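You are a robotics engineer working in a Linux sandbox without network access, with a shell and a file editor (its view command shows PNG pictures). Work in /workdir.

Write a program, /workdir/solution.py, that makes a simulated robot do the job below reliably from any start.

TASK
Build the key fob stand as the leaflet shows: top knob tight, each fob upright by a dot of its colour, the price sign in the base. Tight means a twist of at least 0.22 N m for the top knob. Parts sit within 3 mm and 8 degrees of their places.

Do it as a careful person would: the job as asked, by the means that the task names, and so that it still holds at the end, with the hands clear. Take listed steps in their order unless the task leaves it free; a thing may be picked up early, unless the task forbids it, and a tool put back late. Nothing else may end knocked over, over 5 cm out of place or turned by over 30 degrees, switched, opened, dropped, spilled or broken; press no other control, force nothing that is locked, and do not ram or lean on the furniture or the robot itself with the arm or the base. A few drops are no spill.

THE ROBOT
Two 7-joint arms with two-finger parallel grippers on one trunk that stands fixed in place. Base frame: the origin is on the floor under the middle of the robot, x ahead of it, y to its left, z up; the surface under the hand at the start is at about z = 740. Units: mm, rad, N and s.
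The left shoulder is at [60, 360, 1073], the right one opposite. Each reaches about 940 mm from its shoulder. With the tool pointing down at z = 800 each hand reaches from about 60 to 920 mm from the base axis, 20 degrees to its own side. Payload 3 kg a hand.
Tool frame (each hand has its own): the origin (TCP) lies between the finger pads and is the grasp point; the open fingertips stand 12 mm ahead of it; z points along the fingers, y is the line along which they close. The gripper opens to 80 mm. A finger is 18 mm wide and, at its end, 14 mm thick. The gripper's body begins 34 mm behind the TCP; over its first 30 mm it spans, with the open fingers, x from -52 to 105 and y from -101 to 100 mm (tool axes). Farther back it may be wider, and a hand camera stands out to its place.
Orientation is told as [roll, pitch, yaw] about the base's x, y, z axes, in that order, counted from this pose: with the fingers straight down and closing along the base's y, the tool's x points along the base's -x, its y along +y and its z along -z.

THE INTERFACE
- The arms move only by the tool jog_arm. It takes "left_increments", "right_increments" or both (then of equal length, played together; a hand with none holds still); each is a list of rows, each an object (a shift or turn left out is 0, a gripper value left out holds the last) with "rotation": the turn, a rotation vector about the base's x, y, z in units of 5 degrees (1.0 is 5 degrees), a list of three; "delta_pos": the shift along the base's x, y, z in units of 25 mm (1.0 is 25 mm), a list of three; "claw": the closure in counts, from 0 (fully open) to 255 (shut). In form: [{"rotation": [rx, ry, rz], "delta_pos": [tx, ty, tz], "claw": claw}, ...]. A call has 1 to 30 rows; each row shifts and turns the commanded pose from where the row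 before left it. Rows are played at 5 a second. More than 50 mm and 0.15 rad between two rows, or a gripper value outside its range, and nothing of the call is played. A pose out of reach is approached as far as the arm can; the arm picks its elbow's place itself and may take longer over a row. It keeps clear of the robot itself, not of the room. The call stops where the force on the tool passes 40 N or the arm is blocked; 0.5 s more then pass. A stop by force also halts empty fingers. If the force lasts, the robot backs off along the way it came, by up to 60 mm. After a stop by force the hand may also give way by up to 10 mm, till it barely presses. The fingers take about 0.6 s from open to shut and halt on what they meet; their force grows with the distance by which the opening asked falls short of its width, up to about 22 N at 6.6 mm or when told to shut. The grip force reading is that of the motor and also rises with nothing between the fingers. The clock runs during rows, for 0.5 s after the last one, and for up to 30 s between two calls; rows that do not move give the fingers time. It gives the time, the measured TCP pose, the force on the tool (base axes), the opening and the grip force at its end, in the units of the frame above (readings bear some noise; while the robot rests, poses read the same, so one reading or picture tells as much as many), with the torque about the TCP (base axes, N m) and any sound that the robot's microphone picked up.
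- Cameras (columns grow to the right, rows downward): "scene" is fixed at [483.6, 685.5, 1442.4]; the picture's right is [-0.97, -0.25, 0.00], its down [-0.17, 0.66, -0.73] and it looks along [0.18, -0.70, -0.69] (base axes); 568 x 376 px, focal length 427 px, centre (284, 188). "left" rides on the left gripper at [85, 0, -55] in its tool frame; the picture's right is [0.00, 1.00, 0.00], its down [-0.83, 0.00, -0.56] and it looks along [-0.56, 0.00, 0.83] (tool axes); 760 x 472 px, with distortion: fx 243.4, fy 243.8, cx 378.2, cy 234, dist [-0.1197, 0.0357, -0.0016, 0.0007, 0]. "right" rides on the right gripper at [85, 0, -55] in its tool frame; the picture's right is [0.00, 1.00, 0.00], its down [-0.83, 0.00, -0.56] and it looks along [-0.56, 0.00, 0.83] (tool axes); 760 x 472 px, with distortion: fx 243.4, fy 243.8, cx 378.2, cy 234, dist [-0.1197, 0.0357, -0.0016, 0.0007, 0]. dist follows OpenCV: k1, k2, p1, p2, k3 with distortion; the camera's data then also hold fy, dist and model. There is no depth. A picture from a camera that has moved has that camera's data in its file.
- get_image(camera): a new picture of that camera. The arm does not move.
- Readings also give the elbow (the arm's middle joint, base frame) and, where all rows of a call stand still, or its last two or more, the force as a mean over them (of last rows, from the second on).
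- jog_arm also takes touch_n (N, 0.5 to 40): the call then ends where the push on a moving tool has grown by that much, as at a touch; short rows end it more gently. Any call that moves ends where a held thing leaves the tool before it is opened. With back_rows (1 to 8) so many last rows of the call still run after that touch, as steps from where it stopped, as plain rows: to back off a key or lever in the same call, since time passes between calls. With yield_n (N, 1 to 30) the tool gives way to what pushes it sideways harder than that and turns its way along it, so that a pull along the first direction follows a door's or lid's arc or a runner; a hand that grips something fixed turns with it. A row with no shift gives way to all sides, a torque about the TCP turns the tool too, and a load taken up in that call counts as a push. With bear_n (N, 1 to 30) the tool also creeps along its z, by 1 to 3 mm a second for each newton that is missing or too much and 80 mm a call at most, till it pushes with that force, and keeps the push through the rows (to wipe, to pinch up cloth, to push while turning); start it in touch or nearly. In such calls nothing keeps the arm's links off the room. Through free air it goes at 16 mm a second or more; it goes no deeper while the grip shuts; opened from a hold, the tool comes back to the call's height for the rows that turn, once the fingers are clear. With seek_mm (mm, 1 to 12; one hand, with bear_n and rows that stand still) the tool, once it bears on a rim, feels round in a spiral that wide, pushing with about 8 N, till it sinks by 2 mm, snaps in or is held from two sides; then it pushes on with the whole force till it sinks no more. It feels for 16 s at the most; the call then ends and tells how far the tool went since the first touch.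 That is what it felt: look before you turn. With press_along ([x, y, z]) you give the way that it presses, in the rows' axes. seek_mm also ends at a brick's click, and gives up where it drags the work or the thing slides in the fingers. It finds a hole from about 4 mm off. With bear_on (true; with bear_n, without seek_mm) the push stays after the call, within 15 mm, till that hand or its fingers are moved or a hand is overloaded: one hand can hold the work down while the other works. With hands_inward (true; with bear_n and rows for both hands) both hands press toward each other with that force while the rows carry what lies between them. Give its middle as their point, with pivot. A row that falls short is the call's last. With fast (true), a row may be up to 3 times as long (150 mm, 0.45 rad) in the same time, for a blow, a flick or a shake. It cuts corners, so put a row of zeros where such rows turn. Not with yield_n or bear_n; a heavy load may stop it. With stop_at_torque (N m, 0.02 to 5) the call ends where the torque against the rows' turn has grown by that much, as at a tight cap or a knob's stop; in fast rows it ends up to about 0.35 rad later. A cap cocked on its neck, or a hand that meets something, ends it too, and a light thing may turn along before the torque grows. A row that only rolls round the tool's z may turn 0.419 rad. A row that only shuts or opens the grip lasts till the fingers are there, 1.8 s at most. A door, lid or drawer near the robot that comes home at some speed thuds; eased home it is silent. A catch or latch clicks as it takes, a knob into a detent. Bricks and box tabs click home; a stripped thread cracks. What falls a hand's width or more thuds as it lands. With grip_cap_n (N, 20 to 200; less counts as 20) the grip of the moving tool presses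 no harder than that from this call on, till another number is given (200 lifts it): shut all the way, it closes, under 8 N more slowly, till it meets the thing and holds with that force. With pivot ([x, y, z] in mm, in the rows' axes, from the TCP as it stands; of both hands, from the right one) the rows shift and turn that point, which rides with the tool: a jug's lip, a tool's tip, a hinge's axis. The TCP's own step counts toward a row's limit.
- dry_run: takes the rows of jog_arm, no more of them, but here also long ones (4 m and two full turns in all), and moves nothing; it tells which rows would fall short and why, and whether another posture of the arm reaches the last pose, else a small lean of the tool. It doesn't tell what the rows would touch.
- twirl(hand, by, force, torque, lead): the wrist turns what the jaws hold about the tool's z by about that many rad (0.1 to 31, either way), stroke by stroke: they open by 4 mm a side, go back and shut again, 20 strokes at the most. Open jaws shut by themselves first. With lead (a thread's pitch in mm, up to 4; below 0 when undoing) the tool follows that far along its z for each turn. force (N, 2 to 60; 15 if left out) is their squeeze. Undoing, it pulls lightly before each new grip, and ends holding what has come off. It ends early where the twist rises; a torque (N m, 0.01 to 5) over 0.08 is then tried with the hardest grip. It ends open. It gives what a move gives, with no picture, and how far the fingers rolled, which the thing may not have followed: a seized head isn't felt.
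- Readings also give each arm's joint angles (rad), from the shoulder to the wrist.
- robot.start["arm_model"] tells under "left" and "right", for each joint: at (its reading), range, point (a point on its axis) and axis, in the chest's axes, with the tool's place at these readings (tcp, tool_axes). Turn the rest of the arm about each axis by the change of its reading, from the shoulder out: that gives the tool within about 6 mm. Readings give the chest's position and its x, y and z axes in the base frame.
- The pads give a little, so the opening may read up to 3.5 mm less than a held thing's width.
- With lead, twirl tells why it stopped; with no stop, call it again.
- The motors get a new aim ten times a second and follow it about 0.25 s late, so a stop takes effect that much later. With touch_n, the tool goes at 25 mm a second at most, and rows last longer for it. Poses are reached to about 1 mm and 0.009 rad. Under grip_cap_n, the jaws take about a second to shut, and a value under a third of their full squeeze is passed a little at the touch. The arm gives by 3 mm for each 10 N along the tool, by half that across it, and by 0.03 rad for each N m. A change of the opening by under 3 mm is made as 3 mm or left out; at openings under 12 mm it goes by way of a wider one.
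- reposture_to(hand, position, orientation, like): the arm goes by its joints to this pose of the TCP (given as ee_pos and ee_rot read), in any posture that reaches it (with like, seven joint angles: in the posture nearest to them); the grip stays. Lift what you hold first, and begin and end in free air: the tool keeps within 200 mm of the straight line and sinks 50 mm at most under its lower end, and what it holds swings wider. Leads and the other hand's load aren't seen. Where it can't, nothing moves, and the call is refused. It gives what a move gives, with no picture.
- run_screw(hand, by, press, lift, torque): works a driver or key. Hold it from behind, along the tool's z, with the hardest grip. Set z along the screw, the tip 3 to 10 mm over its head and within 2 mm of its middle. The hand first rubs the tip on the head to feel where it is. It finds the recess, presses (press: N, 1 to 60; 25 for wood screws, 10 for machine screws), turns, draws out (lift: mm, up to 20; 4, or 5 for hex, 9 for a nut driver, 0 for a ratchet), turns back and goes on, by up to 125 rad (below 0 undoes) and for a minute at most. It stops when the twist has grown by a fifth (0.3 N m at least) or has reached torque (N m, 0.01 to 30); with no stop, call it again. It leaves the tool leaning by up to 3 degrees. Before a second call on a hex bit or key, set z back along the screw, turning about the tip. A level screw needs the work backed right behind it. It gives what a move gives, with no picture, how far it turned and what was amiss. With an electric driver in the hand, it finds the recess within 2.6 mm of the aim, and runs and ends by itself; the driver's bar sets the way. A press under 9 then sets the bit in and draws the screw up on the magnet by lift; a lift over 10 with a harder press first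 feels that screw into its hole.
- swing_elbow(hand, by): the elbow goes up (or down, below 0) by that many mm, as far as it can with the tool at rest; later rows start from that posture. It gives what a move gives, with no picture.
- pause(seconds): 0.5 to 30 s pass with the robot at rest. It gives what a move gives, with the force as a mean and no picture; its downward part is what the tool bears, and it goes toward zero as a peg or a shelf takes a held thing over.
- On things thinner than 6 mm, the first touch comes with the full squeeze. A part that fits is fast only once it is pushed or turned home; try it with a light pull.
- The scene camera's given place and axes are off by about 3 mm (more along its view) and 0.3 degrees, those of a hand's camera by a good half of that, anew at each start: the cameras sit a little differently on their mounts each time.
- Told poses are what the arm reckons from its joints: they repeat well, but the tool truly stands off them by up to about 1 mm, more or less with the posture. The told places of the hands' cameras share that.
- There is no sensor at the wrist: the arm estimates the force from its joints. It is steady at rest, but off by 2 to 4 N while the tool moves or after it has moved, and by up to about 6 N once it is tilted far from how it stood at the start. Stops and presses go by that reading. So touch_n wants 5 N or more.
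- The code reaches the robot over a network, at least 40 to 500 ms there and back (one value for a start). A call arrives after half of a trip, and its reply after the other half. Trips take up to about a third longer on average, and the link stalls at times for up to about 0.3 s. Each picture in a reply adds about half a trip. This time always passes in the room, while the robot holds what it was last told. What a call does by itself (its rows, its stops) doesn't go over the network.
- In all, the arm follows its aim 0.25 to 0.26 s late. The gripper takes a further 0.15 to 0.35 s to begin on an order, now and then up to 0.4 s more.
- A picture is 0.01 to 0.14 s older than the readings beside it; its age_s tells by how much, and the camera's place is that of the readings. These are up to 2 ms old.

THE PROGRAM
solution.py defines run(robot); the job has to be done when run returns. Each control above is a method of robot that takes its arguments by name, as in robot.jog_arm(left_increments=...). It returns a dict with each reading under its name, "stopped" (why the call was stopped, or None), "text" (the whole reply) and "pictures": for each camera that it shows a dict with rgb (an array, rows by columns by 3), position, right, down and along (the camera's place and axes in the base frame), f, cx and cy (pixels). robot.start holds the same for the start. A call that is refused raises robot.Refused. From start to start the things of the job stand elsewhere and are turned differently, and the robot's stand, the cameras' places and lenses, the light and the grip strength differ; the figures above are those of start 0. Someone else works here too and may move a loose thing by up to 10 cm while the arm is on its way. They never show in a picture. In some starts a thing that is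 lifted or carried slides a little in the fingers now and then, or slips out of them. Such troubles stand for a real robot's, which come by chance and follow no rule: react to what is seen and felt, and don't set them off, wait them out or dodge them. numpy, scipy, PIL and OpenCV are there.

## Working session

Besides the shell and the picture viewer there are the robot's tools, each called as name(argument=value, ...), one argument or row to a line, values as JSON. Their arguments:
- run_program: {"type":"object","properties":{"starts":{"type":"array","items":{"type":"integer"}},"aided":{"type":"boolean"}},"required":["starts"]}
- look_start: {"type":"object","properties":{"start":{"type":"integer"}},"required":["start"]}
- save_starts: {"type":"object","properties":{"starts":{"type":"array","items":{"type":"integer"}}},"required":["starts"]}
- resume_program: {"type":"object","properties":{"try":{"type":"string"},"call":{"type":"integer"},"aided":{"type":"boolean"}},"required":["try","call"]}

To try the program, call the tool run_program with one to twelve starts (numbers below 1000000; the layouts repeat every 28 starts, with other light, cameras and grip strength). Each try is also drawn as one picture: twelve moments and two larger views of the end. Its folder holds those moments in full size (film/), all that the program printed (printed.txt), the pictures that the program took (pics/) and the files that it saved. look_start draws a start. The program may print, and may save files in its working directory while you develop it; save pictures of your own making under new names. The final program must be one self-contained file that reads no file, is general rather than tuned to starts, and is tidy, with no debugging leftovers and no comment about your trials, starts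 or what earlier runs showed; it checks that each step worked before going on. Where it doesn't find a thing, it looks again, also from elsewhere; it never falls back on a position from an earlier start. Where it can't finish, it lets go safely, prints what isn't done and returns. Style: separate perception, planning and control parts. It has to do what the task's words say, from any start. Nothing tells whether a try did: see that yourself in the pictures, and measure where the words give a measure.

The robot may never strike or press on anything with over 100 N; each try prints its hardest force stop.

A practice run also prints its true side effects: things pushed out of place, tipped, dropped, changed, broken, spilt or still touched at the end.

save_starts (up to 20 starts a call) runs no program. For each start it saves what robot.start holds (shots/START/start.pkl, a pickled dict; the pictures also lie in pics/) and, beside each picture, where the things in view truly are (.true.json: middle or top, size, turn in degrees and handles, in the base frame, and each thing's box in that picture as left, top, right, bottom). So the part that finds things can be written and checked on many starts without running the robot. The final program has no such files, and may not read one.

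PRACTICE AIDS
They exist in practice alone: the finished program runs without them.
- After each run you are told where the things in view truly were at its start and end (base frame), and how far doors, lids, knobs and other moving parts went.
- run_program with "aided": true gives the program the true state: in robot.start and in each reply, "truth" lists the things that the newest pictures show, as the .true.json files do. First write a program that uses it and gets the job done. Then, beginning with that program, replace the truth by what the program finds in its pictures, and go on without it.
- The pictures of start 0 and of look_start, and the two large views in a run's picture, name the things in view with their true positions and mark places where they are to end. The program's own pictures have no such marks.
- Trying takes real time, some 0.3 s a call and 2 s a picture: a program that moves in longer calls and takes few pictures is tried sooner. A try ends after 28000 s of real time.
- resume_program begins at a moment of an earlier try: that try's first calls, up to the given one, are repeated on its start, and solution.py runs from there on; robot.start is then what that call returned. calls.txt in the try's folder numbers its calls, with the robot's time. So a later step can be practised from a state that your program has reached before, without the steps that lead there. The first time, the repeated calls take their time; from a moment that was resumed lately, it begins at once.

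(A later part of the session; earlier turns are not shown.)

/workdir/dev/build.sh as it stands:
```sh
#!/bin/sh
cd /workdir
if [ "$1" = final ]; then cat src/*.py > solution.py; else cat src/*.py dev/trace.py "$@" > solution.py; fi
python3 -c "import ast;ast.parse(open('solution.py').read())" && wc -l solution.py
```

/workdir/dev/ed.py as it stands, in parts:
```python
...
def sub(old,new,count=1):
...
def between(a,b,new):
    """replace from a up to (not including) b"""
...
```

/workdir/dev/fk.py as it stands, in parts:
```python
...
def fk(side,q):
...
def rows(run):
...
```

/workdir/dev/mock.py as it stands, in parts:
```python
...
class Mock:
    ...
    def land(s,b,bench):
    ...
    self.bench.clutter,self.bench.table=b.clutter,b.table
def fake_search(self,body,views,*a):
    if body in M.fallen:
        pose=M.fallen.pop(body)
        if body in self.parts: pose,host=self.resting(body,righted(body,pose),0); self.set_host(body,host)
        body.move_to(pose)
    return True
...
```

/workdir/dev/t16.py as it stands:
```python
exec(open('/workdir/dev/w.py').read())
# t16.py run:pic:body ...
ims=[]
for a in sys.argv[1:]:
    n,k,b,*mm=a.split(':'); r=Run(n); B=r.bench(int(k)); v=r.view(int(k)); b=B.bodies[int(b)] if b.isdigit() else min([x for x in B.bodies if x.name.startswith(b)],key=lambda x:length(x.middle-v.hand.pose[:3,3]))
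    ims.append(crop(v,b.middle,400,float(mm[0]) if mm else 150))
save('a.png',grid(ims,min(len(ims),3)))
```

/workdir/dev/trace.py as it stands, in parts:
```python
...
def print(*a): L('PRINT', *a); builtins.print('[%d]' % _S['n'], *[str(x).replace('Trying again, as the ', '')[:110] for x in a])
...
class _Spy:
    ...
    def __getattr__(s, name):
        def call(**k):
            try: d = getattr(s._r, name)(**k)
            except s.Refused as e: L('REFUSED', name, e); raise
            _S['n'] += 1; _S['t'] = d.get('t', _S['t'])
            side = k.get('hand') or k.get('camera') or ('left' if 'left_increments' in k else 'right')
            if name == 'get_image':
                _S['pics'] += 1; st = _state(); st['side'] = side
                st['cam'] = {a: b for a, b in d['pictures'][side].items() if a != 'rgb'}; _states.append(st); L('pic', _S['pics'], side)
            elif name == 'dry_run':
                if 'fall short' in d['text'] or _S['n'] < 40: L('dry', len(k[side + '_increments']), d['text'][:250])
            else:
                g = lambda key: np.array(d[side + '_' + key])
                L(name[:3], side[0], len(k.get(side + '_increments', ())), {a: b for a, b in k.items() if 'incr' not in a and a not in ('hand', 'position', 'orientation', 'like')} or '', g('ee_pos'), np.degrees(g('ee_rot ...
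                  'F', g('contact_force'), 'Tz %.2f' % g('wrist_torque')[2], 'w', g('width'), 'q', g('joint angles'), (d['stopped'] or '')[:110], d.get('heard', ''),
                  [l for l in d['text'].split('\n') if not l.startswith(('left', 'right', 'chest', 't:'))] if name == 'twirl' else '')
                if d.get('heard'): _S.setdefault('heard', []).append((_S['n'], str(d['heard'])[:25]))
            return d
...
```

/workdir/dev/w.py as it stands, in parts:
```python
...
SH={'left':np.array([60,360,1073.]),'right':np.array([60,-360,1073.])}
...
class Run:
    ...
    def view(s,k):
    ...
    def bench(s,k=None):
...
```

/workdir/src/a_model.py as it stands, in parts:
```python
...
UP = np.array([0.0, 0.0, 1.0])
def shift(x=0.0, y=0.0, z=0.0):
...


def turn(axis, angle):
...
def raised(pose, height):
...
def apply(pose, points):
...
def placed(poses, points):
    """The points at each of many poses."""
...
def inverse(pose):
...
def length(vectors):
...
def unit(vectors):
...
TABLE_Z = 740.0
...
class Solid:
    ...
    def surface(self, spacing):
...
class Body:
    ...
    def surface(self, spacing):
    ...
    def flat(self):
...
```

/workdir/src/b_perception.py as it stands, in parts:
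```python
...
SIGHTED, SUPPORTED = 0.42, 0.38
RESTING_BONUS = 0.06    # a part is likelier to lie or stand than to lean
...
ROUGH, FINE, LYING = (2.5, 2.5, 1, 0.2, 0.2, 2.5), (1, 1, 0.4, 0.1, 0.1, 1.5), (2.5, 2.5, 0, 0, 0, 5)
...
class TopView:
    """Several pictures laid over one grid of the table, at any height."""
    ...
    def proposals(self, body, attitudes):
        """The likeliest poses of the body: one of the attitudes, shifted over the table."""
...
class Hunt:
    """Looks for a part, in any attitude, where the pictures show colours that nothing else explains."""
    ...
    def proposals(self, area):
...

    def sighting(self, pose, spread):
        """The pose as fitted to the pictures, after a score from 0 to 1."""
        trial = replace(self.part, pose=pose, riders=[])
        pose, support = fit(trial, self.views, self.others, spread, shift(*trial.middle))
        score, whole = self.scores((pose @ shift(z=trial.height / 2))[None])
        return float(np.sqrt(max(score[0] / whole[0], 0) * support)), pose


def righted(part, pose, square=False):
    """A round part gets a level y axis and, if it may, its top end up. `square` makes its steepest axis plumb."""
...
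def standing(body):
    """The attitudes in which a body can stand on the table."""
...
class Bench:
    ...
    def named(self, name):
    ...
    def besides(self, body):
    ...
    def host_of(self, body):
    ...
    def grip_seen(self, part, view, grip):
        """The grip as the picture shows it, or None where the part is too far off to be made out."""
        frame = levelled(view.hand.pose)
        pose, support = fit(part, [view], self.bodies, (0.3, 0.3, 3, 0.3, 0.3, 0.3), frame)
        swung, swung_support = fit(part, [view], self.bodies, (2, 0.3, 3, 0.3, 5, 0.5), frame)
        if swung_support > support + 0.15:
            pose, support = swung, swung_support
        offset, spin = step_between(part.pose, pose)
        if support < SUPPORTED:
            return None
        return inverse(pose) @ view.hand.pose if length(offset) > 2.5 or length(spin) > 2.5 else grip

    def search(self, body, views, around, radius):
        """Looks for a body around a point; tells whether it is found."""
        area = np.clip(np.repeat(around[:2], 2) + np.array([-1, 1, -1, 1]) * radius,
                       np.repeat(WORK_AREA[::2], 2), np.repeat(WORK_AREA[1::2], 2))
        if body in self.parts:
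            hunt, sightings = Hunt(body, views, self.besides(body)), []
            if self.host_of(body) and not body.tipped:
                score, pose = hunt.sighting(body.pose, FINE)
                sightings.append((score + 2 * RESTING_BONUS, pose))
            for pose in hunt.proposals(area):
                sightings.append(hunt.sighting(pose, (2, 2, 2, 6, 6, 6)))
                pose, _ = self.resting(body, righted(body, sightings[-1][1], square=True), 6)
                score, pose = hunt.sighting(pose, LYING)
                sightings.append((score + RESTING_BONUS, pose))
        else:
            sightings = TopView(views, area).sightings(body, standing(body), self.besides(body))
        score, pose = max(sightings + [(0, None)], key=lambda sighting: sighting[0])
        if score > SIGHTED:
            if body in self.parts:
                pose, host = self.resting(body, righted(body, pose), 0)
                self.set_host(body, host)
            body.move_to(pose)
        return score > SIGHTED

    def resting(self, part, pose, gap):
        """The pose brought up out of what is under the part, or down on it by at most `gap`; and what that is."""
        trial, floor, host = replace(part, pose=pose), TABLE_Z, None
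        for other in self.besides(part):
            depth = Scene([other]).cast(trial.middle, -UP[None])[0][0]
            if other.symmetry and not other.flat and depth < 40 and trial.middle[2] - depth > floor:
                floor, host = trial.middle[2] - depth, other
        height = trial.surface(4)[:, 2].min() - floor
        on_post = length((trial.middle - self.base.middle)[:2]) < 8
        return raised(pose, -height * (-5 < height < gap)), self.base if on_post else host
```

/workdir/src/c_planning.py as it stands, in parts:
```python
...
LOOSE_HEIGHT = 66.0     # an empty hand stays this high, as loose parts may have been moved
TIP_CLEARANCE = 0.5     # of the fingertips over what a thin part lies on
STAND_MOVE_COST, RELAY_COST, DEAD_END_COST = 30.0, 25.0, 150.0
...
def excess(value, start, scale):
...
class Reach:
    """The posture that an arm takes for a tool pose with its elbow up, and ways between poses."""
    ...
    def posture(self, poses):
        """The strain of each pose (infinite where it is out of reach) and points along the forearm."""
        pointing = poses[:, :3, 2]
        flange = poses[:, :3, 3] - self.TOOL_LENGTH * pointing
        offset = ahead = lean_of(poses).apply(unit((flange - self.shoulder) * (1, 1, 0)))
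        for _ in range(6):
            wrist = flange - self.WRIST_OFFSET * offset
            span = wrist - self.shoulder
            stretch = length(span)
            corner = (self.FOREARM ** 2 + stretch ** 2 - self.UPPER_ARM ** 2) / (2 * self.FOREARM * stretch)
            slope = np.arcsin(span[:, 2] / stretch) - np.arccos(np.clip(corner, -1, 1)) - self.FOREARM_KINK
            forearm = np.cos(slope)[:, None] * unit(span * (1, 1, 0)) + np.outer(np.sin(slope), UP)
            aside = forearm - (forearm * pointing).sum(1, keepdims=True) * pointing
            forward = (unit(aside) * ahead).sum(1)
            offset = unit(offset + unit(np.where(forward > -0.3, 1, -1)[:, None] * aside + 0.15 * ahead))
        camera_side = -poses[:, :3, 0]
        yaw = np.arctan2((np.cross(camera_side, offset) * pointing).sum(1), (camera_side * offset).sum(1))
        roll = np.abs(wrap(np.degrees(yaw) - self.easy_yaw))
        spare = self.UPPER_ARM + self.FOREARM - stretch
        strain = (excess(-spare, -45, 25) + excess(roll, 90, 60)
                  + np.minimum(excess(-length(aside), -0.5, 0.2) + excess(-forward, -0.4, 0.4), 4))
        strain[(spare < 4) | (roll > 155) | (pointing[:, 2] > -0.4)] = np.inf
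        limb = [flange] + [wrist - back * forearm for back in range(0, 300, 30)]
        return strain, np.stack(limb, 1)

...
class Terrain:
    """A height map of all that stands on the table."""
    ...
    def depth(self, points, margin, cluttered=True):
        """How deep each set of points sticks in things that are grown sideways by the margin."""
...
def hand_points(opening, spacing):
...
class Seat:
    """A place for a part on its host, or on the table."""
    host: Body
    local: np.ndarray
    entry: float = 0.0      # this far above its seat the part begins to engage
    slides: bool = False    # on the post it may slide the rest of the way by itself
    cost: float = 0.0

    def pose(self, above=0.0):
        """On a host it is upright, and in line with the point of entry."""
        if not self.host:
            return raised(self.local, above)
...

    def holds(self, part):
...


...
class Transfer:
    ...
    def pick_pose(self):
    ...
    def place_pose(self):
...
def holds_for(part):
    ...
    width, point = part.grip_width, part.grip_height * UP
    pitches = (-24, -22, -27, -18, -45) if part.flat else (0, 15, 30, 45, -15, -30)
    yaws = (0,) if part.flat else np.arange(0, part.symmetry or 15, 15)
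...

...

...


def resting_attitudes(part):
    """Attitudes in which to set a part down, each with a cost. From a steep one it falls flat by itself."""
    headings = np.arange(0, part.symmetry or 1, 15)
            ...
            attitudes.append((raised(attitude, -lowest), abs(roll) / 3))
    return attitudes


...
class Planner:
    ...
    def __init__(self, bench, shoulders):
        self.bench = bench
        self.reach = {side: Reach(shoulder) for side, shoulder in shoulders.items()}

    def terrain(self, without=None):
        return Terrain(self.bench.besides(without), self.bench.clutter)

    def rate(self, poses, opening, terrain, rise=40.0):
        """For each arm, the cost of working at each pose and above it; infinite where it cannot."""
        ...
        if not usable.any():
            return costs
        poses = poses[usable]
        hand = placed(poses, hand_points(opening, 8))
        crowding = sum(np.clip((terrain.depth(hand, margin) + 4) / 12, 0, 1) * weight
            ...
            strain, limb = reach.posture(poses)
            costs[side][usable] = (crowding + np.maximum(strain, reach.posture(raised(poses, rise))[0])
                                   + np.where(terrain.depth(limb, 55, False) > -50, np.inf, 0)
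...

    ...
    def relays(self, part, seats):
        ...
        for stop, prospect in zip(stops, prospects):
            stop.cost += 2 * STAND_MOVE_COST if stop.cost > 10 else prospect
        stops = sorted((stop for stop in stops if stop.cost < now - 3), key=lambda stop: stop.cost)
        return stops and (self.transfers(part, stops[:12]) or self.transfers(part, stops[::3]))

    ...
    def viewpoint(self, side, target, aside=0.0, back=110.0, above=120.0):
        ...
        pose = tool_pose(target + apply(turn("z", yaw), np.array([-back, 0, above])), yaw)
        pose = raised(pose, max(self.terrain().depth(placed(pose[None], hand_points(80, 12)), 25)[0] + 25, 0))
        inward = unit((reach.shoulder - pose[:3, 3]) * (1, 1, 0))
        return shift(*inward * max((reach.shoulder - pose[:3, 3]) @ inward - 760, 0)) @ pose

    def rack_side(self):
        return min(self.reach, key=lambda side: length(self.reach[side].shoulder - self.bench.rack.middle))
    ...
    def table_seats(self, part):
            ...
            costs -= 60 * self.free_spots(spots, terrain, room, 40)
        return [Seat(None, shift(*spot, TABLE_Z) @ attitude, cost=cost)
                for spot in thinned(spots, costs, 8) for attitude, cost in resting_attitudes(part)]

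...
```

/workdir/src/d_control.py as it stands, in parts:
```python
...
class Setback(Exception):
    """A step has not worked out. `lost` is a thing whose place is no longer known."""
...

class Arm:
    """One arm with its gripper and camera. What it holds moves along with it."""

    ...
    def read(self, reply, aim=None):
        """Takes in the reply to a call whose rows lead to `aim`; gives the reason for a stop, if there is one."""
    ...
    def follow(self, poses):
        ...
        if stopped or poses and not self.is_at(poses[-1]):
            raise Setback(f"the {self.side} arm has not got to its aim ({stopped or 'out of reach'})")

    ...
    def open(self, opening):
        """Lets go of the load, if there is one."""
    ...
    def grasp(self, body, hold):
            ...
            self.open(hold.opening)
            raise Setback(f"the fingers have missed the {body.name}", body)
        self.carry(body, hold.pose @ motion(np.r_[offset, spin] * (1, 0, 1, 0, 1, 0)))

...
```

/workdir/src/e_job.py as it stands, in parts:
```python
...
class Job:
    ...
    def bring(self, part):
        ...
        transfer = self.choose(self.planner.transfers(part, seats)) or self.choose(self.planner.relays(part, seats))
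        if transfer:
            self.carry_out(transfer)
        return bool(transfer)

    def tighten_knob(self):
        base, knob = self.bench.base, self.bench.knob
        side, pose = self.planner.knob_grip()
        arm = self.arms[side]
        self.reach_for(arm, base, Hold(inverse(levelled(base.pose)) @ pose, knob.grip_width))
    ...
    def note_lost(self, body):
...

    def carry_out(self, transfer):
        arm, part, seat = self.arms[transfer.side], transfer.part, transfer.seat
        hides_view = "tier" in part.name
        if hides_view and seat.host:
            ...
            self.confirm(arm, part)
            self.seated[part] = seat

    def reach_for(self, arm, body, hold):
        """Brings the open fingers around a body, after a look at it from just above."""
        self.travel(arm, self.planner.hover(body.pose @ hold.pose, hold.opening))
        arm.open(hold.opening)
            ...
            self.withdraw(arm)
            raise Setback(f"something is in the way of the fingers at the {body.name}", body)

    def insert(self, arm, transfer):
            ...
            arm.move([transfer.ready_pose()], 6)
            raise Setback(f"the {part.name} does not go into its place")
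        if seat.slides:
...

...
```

```bash
cd /workdir; W=200 dev/lg 021_start66 33 60 | grep -v "^[0-9]* \(jog\|rep\|dry\)"; W=200 dev/lg 021_start66 146 163 | grep search; cat > tmp/e1.py <<'E'
exec(open('/workdir/dev/ed.py').read())
sub('''        limb = [flange] + [wrist - back * forearm for back in range(0, 300, 30)]
''','''        inward = np.cross(pointing, offset) * np.sign(self.shoulder[1])     # the forearm bulges to this side
        limb = ([flange] + [wrist - back * forearm for back in range(0, 300, 40)]
                + [wrist - back * forearm + bulge * inward for back, bulge in ((0, 70), (60, 62), (120, 45))])
''')
sub('''        pose = raised(pose, max(self.terrain().depth(placed(pose[None], hand_points(80, 12)), 25)[0] + 25, 0))
        inward = unit((reach.shoulder - pose[:3, 3]) * (1, 1, 0))
        return shift(*inward * max((reach.shoulder - pose[:3, 3]) @ inward - 760, 0)) @ pose
''','''        inward = unit((reach.shoulder - pose[:3, 3]) * (1, 1, 0))
        pose = shift(*inward * max((reach.shoulder - pose[:3, 3]) @ inward - 760, 0)) @ pose
        return raised(pose, max(self.terrain().depth(placed(pose[None], hand_points(80, 12)), 25)[0] + 25, 0))
''')
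sub('(0, 15, 30, 45, -15, -30)','(0, 15, 30, 38, 45, -15, -30)')
E
python3 tmp/e1.py; sed -i "s/'q', g('joint angles')/'q', np.array2string(g('joint angles'), precision=3)/" dev/trace.py; cat > tmp/t.py <<'E'
exec(open('/workdir/dev/fk.py').read().split("if __name__")[0])
for run in ('020_start47','020_start43','020_start52','021_start53','021_start54','021_start55','021_start77','021_start29','021_start62','021_start66'):
    r=Run(run); ns=[s['n'] for s in r.d['states']]; out=[]; last=None
    for n,side,T,q,l in rows(run):
        k=int(np.searchsorted(ns,n))
        if k<9: continue
        if k!=last: B=r.bench(k); ld=[B.bodies[a[2]] for a in r.d['states'][k-1]['arms'].values() if a[2]]; Te=Terrain([b for b in B.bodies if b not in ld],[]); last=k
        d=Te.depth(Reach(SH[side]).posture(T[None])[1],55,False)[0]
        if d>-50: out.append('%d:%.0f%s'%(n,d,'!'*('blocked' in l)))
    print(run,*out[:25])
E
python3 tmp/t.py; python3 dev/t16.py 021_start66:13:short
```

```text
33 search base pic 11 2 True [893.3 126.6 847.5] z [0.0, 0.0, 1.0] xz 0.00 None
35 = choose -> T(left short sleeve c4.4 pick[647. 446.4 758. 0 30. -60.] place[893.3 126.6 923.7 0. 30. 178.3] drop142)
39 fit refine short sleeve pic 12 [647.1 447.8 739.9 0 0 0.] d [0.17 1.42 -0.13 -0.02 -0.05 -0.] sup 0.84 pres 0.95
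41 = feel [647.1 447.8 757.9 0. 30. -60.] -> 0.33
46 fit refine base pic 13 [893.7 127.5 738.8 -0.1 -0.1 -16.8] d [0.35 0.89 -1.21 -0.07 -0.04 -0.13] sup 0.90 pres 0.93
46 fit grip_seen short sleeve pic 13 [892.2 126.6 964.1 -0.1 -0.2 -121.5] d [-0.56 0.3 -0.54 0.03 0.15 -0.01] sup 0.38 pres 
46 fit grip_seen short sleeve pic 13 [892.7 126.6 970.1 -13.7 -7.9 -120.4] d [-0.02 0.31 5.43 0 15.73 0.06] sup 0.44 pres 
46 PRINT Trying again, as the short sleeve has shifted in the fingers.
49 = feel [800.2 -10. 755.4 0.1 30. 178.6] -> 2.64
52 > find short sleeve
60 search short sleeve pic 15 2 True [797.9 -10.2 750.] z [0.0, -0.0, 1.0] xz -0.00 None
60 = better_spot [short sleeve,large tier,long sleeve,..6] -> [803.7 157.5]
154 search small tier pic 30 2 True [909.1 -125.9 740.1] z [-0.0, -0.0, -1.0] xz 0.00 None
163 search small tier pic 33 3 True [910. -125.8 740.2] z [-0.0, -0.0, -1.0] xz -0.00 None
020_start47
020_start43
020_start52 103:-49 104:-49
021_start53
021_start54
021_start55
021_start77
021_start29
021_start62 100:-49! 103:-49! 106:-49! 109:-49! 112:-45! 115:-40! 118:-37! 121:-30! 124:-27! 127:70 128:70 130:72 131:98 132:75 133:73 177:69 178:69 180:70 181:100 182:100 183:95 186:85 187:86 188:100 189:101
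021_start66
```

View /workdir/tmp/a.png

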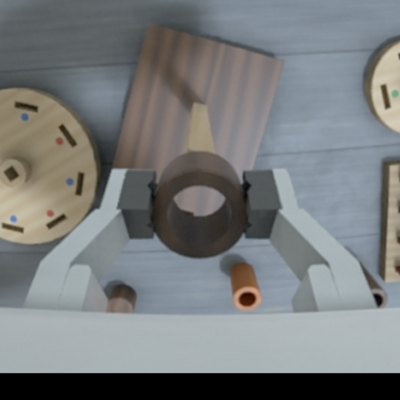

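```bash
cd /workdir; grep -n "limb" src/c_planning.py; sed -i 's/if d>-50/if d>-72 and "62" not in run/' tmp/t.py; python3 tmp/t.py; W=250 dev/lg mock9 | grep "choose -> T\|search\|shift_stand" | tail -7
```

```text
99:        limb = ([flange] + [wrist - back * forearm for back in range(0, 300, 40)]
101:        return strain, np.stack(limb, 1)
308:            strain, limb = reach.posture(poses)
310:                                   + np.where(terrain.depth(limb, 55, False) > -50, np.inf, 0)
311:                                   + 2.0 * (terrain.depth(limb, 80) > -65) + 1.0 * (terrain.depth(limb, 115) > -65))
416:            strain, limb = reach.posture(poses)
418:            tight = np.maximum(terrain.depth(swept, 6, False) + 2, terrain.depth(limb, 55, False) + 50)
419:            easy = np.maximum(terrain.depth(swept, 25), terrain.depth(limb, 80, False) + 60)
573:                strain, limb = self.reach[side].posture(poses)
574:                easy = (strain < 4.5) & (terrain.depth(limb, 55, False) < -52)
020_start47
020_start43 284:-63
020_start52 103:-49 104:-49 105:-55
021_start53
021_start54 89:-70 90:-70
021_start55
021_start77
021_start29
021_start62
021_start66 137:-53! 140:-53 141:-53 143:-53 144:-52!
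448 = choose -> T(right blue fob c89.3 pick[740.5 -184.5 758.7 0. -23. -30.] place[740.5 -184.5 758.7 0. -23. -30.] drop0)H([-11.8 0. 34.] z[0.7 0.7 -0.] w68+14 shallow) relay
459 = choose -> T(right blue fob c89.3 pick[740.5 -184.5 758.7 0. -23. -30.] place[740.5 -184.5 758.7 0. -23. -30.] drop0)H([-11.8 0. 34.] z[0.7 0.7 -0.] w68+14 shallow) relay
470 = choose -> T(right blue fob c89.3 pick[740.5 -184.5 758.7 0. -23. -30.] place[740.5 -184.5 758.7 0. -23. -30.] drop0)H([-11.8 0. 34.] z[0.7 0.7 -0.] w68+14 shallow) relay
481 = choose -> T(right blue fob c89.3 pick[740.5 -184.5 758.7 0. -23. -30.] place[740.5 -184.5 758.7 0. -23. -30.] drop0)H([-11.8 0. 34.] z[0.7 0.7 -0.] w68+14 shallow) relay
492 = choose -> T(right blue fob c89.3 pick[740.5 -184.5 758.7 0. -23. -30.] place[740.5 -184.5 758.7 0. -23. -30.] drop0)H([-11.8 0. 34.] z[0.7 0.7 -0.] w68+14 shallow) relay
503 = choose -> T(right blue fob c89.3 pick[740.5 -184.5 758.7 0. -23. -30.] place[740.5 -184.5 758.7 0. -23. -30.] drop0)H([-11.8 0. 34.] z[0.7 0.7 -0.] w68+14 shallow) relay
514 = choose -> T(right blue fob c89.3 pick[740.5 -184.5 758.7 0 -23. -30.] place[740.5 -184.5 758.7 0. -23. -30.] drop0)H([-11.8 0. 34.] z[0.7 0.7 -0.] w68+14 shallow) relay
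```

```bash
cd /workdir; cat > tmp/e1.py <<'E'
exec(open('/workdir/dev/ed.py').read())
between('''            costs[side][usable] = (crowding''','''        return costs

    def rate_seats''','''            nearest = terrain.depth(limb, LIMB_RADIUS, False)
            squeeze = (np.where(nearest > -LIMB_RADIUS, np.inf, excess(nearest, -85, 15))
                       + 2.0 * (terrain.depth(limb, 80) > -65) + 1.0 * (terrain.depth(limb, 115) > -65))
            strain = np.maximum(strain, reach.posture(raised(poses, rise))[0])
            costs[side][usable] = crowding + squeeze + strain + self.wariness(side, poses)
''')
sub('''    def rate(self, poses''','''    def avoid(self, side, pose):
        self.failures.append((side, pose, self.bench.base.pose))

    def wariness(self, side, poses):
        """The cost of poses like those that have failed while the stand stood where it is now."""
        def alike(first, second):
            return ((length(first[..., :3, 3] - second[:3, 3]) < 15)
                    & ((first[..., :3, :3] * second[:3, :3]).sum((-1, -2)) > 1 + 2 * np.cos(np.radians(10))))

        return sum(8.0 * alike(poses, pose) for one, pose, stand in self.failures
                   if one == side and alike(stand, self.bench.base.pose))

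    def rate(self, poses''')
sub('''        self.reach = {side: Reach(shoulder) for side, shoulder in shoulders.items()}
''','''        self.reach = {side: Reach(shoulder) for side, shoulder in shoulders.items()}
        self.failures = []
''')
sub('terrain.depth(limb, 55, False) + 50)','terrain.depth(limb, LIMB_RADIUS, False) + LIMB_RADIUS)')
sub('(terrain.depth(limb, 55, False) < -52)','(terrain.depth(limb, LIMB_RADIUS, False) < -LIMB_RADIUS - 2)')
sub('''TIP_CLEARANCE = 0.5''','''LIMB_RADIUS = 57.0      # room for the forearm around its middle
TIP_CLEARANCE = 0.5''')
sub('''class Arm:
''','''class Blocked(Setback):
    """The hand has not got to where it was to go."""


class Arm:
''')
sub('raise Setback(f"the {self.side} arm has not','raise Blocked(f"the {self.side} arm has not')
sub('raise Setback(f"the fingers have missed','raise Blocked(f"the fingers have missed')
sub('raise Setback(f"something is in the way','raise Blocked(f"something is in the way')
sub('raise Setback(f"the {part.name} does not go into its place")','raise Blocked(f"the {part.name} does not go into its place", part)')
between('''        if transfer:
            self.carry_out(transfer)
''','''        return bool(transfer)''','''        if transfer:
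            arm, pick, place = self.arms[transfer.side], transfer.pick_pose(), transfer.place_pose()
            try:
                self.carry_out(arm, transfer)
            except Blocked:
                self.planner.avoid(arm.side, place if arm.load else pick)
                raise
''')
sub('''    def carry_out(self, transfer):
        arm, part, seat = self.arms[transfer.side], transfer.part, transfer.seat
''','''    def carry_out(self, arm, transfer):
        part, seat = transfer.part, transfer.seat
''')
sub('''            self.seated[part] = seat

    def reach_for''','''            self.seated[part] = seat
        elif not seat.steady:
            self.note_lost(part)

    def reach_for''')
sub('''    cost: float = 0.0

    def pose(self, above''','''    steady: bool = True     # the part stays there as it is put
    cost: float = 0.0

    def pose(self, above''')
between('''    """Attitudes in which to set a part down''','''    return attitudes
''','''    """Attitudes in which to set a part down, and whether it stays so. From a steep one it falls flat."""
    headings = np.arange(0, part.symmetry or 1, 15)
    attitudes = [] if part.flat else [(turn("z", heading), True) for heading in headings]
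    if part.flat or part.tipped and not part.symmetry:
        for heading, roll in itertools.product(range(0, 360, 20), (0, 68, -68) if part.flat else (0,)):
            attitude = turn("z", heading) @ turn("y", 90) @ turn("z", roll) @ shift(z=-part.height / 2)
            lowest = apply(attitude @ inverse(part.pose), part.surface(4))[:, 2].min()
            attitudes.append((raised(attitude, -lowest), roll == 0))
''')
sub('''attitude, cost=cost)
                for spot in thinned(spots, costs, 8) for attitude, cost in resting_attitudes(part)]''','''attitude, steady=steady)
                for spot in thinned(spots, costs, 8) for attitude, steady in resting_attitudes(part)]''')
sub('''            stop.cost += 2 * STAND_MOVE_COST if stop.cost > 10 else prospect
''','''            stop.cost = prospect if stop.steady else DEAD_END_COST / 2
''')
sub('''        if support < SUPPORTED:
            return None
''','''        if support < SUPPORTED / 2:
            return None
''')
between('''        if body in self.parts:
            hunt, sightings = Hunt''','''        score, pose = max(sightings''','''        sightings = [] if body.flat else TopView(views, area).sightings(body, standing(body), self.besides(body))
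        if body in self.parts:
            sightings = self.hunt(body, views, area, [pose for _, pose in sightings[:2]])
''')
sub('''    def resting(self, part''','''    def hunt(self, part, views, area, likely):
        """Sightings of a part in any attitude. One in which it lies or stands squarely is preferred."""
        hunt = Hunt(part, views, self.besides(part))
        free = [hunt.sighting(pose, (2, 2, 2, 6, 6, 6)) for pose in hunt.proposals(area)]
        likely = likely + [self.resting(part, righted(part, pose, square=True), 6)[0] for _, pose in free]
        square = [hunt.sighting(pose, LYING, RESTING_BONUS) for pose in likely]
        if self.host_of(part) and not part.tipped:
            square.append(hunt.sighting(part.pose, FINE, 2 * RESTING_BONUS))
        return [(score, pose) for score, pose in free + square
                if replace(part, pose=pose).surface(8)[:, 2].min() > TABLE_Z - 5]

    def resting(self, part''')
sub('''    def sighting(self, pose, spread):''','''    def sighting(self, pose, spread, bonus=0.0):''')
sub('''return float(np.sqrt(max(score[0] / whole[0], 0) * support)), pose''','''return float(np.sqrt(max(score[0] / whole[0], 0) * support)) + bonus, pose''')
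E
python3 tmp/e1.py; dev/build.sh; python3 - <<'E'
s=open('/workdir/dev/mock.py').read()
s=s.replace("def fake_search(self,body,views,*a):\n","def fake_search(self,body,views,*a):\n    if body.flat and .3<abs(body.pose[2,0])<.45: M.fallen[body]=M.land(body,self)\n")
open('/workdir/dev/mock.py','w').write(s)
E
cat > dev/hunt.py <<'E'
exec(open('/workdir/dev/w.py').read())
import re
# re-run the logged searches for parts
for d in sorted(sum([glob.glob('/workdir/runs/'+a) for a in sys.argv[1:]],[])):
    seen=set()
    for l in open(d+'/log.txt'):
        m=re.search(r'search (.*) pic (\d+) (\d+) (\w+) \[([^]]*)\] z (\[[^]]*\])',l)
        if not m or m[1] in('base','rack','holder'): continue
        P=np.array(m[5].split(),float); key=(m[1],m[3],*(P[:2]/15).round())
        if key in seen: continue
        seen.add(key); r=Run(d.split('/')[-1]); k,n=int(m[2]),int(m[3]); B=r.bench(k); b=min([B.bodies[i] for i in r.d['states'][k-1]['todo'] if B.bodies[i].name==m[1]] or [B.named(m[1])],key=lambda x:length(x.middle-P)-500*(B.host_of(x) is None))
        S=[]; h=B.hunt; B.hunt=lambda *a:S.extend(h(*a)) or S; t=time.time()
        ok=B.search(b,[r.view(i) for i in range(k-n+1,k+1)],b.middle,280); far=max([s for s,p in S if length(apply(p,UP*b.height/2)-b.middle)>8 or abs(p[:3,2]@b.pose[:3,2])<.9]+[0])
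        print(d[-11:],m[1],n,m[4],P,m[6],'->',ok,(b.middle-P).round(1),b.pose[:3,2],'%.2f/%.2f %.0fs'%(max([s for s,_ in S]+[0]),far,time.time()-t),flush=True)
E
(python3 dev/mock.py 10,6,21 > tmp/mockA.txt 2>&1 &) ; timeout 560 python3 dev/hunt.py '019_start43' '019_start52' '02[01]_*' | sed -E 's/ +/ /g'; cat tmp/mockA.txt
```

```text
2168 solution.py
019_start43 orange sleeve 2 True [590.3 209.7 755.9] [0.22, 0.98, 0.0] -> True [ 0. -0. 0.] [0.22 0.98 0. ] 0.71/0.06 2s
019_start43 orange sleeve 3 True [590.3 209.8 756.2] [0.21, 0.98, 0.01] -> True [ 0. -0. 0.1] [0.21 0.98 0.02] 0.67/0.06 2s
019_start52 long sleeve 2 True [645.7 310.7 756.8] [-0.97, 0.25, 0.03] -> True [ 0. -0. 0.] [-0.97 0.25 0.03] 0.57/0.06 2s
019_start52 long sleeve 3 True [645.5 309.9 756.3] [-0.97, 0.25, 0.02] -> True [ 0. -0. 0.] [-0.97 0.25 0.02] 0.59/0.06 2s
020_start29 knob 2 True [491.1 64.3 752. ] [-0.0, 0.0, 1.0] -> True [-0. 0. 0.] [-0. 0. 1.] 0.55/0.00 1s
020_start29 blue fob 2 True [626.6 304. 743.5] [0.3, 0.95, 0.0] -> True [0. 0. 0.] [0.3 0.95 0. ] 0.94/0.68 2s
020_start29 blue fob 3 True [626.9 303.9 743.5] [0.31, 0.95, 0.0] -> True [-0. -0. 0.] [0.31 0.95 0. ] 0.87/0.61 1s
020_start43 blue fob 2 True [ 605.2 -136. 772.5] [0.0, -0.0, 1.0] -> True [ 0. 0. -0.] [ 0. -0. 1.] 0.68/0.00 1s
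020_start43 blue fob 2 True [608.6 -60.1 757.6] [-0.82, 0.58, 0.0] -> True [ 0. -0. 0.] [-0.82 0.58 0. ] 0.87/0.63 1s
020_start43 blue fob 3 True [608.3 -59.9 757.6] [-0.82, 0.58, 0.0] -> True [0. 0. 0.] [-0.82 0.58 0. ] 0.78/0.59 1s
020_start47 large tier 2 False [779.1 122.7 764.3] [-0.0, -0.0, 1.0] -> True [14.1 55.2 -9.3] [0. 0. 1.] 0.55/0.24 5s
020_start47 large tier 3 False [779.1 122.7 764.3] [-0.0, -0.0, 1.0] -> True [14.3 55.7 -9.3] [ 0. -0. 1.] 0.58/0.24 8s
020_start47 large tier 4 False [779.1 122.7 764.3] [-0.0, -0.0, 1.0] -> True [14.4 55.6 -9.3] [0. 0. 1.] 0.57/0.23 9s
020_start47 large tier 5 True [793.7 178.5 755. ] [0.0, 0.0, 1.0] -> True [ 0. -0. 0.] [ 0. -0. 1.] 0.58/0.21 10s
020_start47 red fob 2 True [ 539.8 -232.9 776.3] [0.0, -0.0, 1.0] -> True [ 0. -0. -0.] [ 0. -0. 1.] 0.67/0.00 1s
020_start52 red fob 2 True [640.4 130. 743.5] [-0.76, 0.65, 0.0] -> True [ 0. -0. 0.] [-0.76 0.65 0. ] 0.92/0.63 2s
020_start52 red fob 3 True [640.7 130.4 743.5] [-0.75, 0.66, 0.0] -> True [-0. 0. 0.] [-0.75 0.66 0. ] 0.77/0.52 2s
021_start53 long sleeve 2 True [466.6 417.6 767. ] [0.0, -0.0, 1.0] -> True [0.1 0. 0. ] [-0. -0. 1.] 0.61/0.06 1s
021_start62 long sleeve 2 False [913.8 144.3 766.1] [-0.0, 0.0, 1.0] -> False [ 0. -0. -0.] [-0. 0. 1.] 0.39/0.06 3s
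021_start62 long sleeve 3 False [913.8 144.3 766.1] [-0.0, 0.0, 1.0] -> False [ 0. -0. -0.] [-0. 0. 1.] 0.39/0.06 2s
021_start62 long sleeve 4 False [913.8 144.3 766.1] [-0.0, 0.0, 1.0] -> False [ 0. -0. -0.] [-0. 0. 1.] 0.40/0.06 3s
021_start62 long sleeve 5 False [913.8 144.3 766.1] [-0.0, 0.0, 1.0] -> False [ 0. -0. -0.] [-0. 0. 1.] 0.42/0.06 3s
021_start66 short sleeve 2 True [797.9 -10.2 750. ] [0.0, -0.0, 1.0] -> True [0. 0. 0.] [ 0. -0. 1.] 0.68/0.06 2s
021_start66 small tier 2 True [ 909.1 -125.9 740.1] [-0.0, -0.0, -1.0] -> True [-0.5 -0.4 14.9] [0. 0. 1.] 0.45/0.06 3s
021_start66 small tier 3 True [ 910. -125.8 740.2] [-0.0, -0.0, -1.0] -> False [-0.9 -0.1 -0.1] [-0. -0. -1.] 0.34/0.34 4s
021_start66 small tier 4 True [ 909.7 -125.9 739.7] [-0.0, -0.0, -1.0] -> False [-0. 0. 0.6] [-0. -0. -1.] 0.36/0.36 5s
```

```bash
cd /workdir && cat tmp/mockA.txt | tail -40; wc -l src/*; ls runs | tail -20; ps aux | grep mock | head
```

```text
   362 src/a_model.py
   582 src/b_perception.py
   601 src/c_planning.py
   173 src/d_control.py
   362 src/e_job.py
  2080 total
mock12
mock13
mock14
mock15
mock16
mock17
mock18
mock19
mock2
mock20
mock21
mock22
mock23
mock3
mock4
mock5
mock6
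mock7
mock8
mock9
agent     5625  0.0  0.0   4320  2644 ?        S    01:01   0:00 grep mock
```

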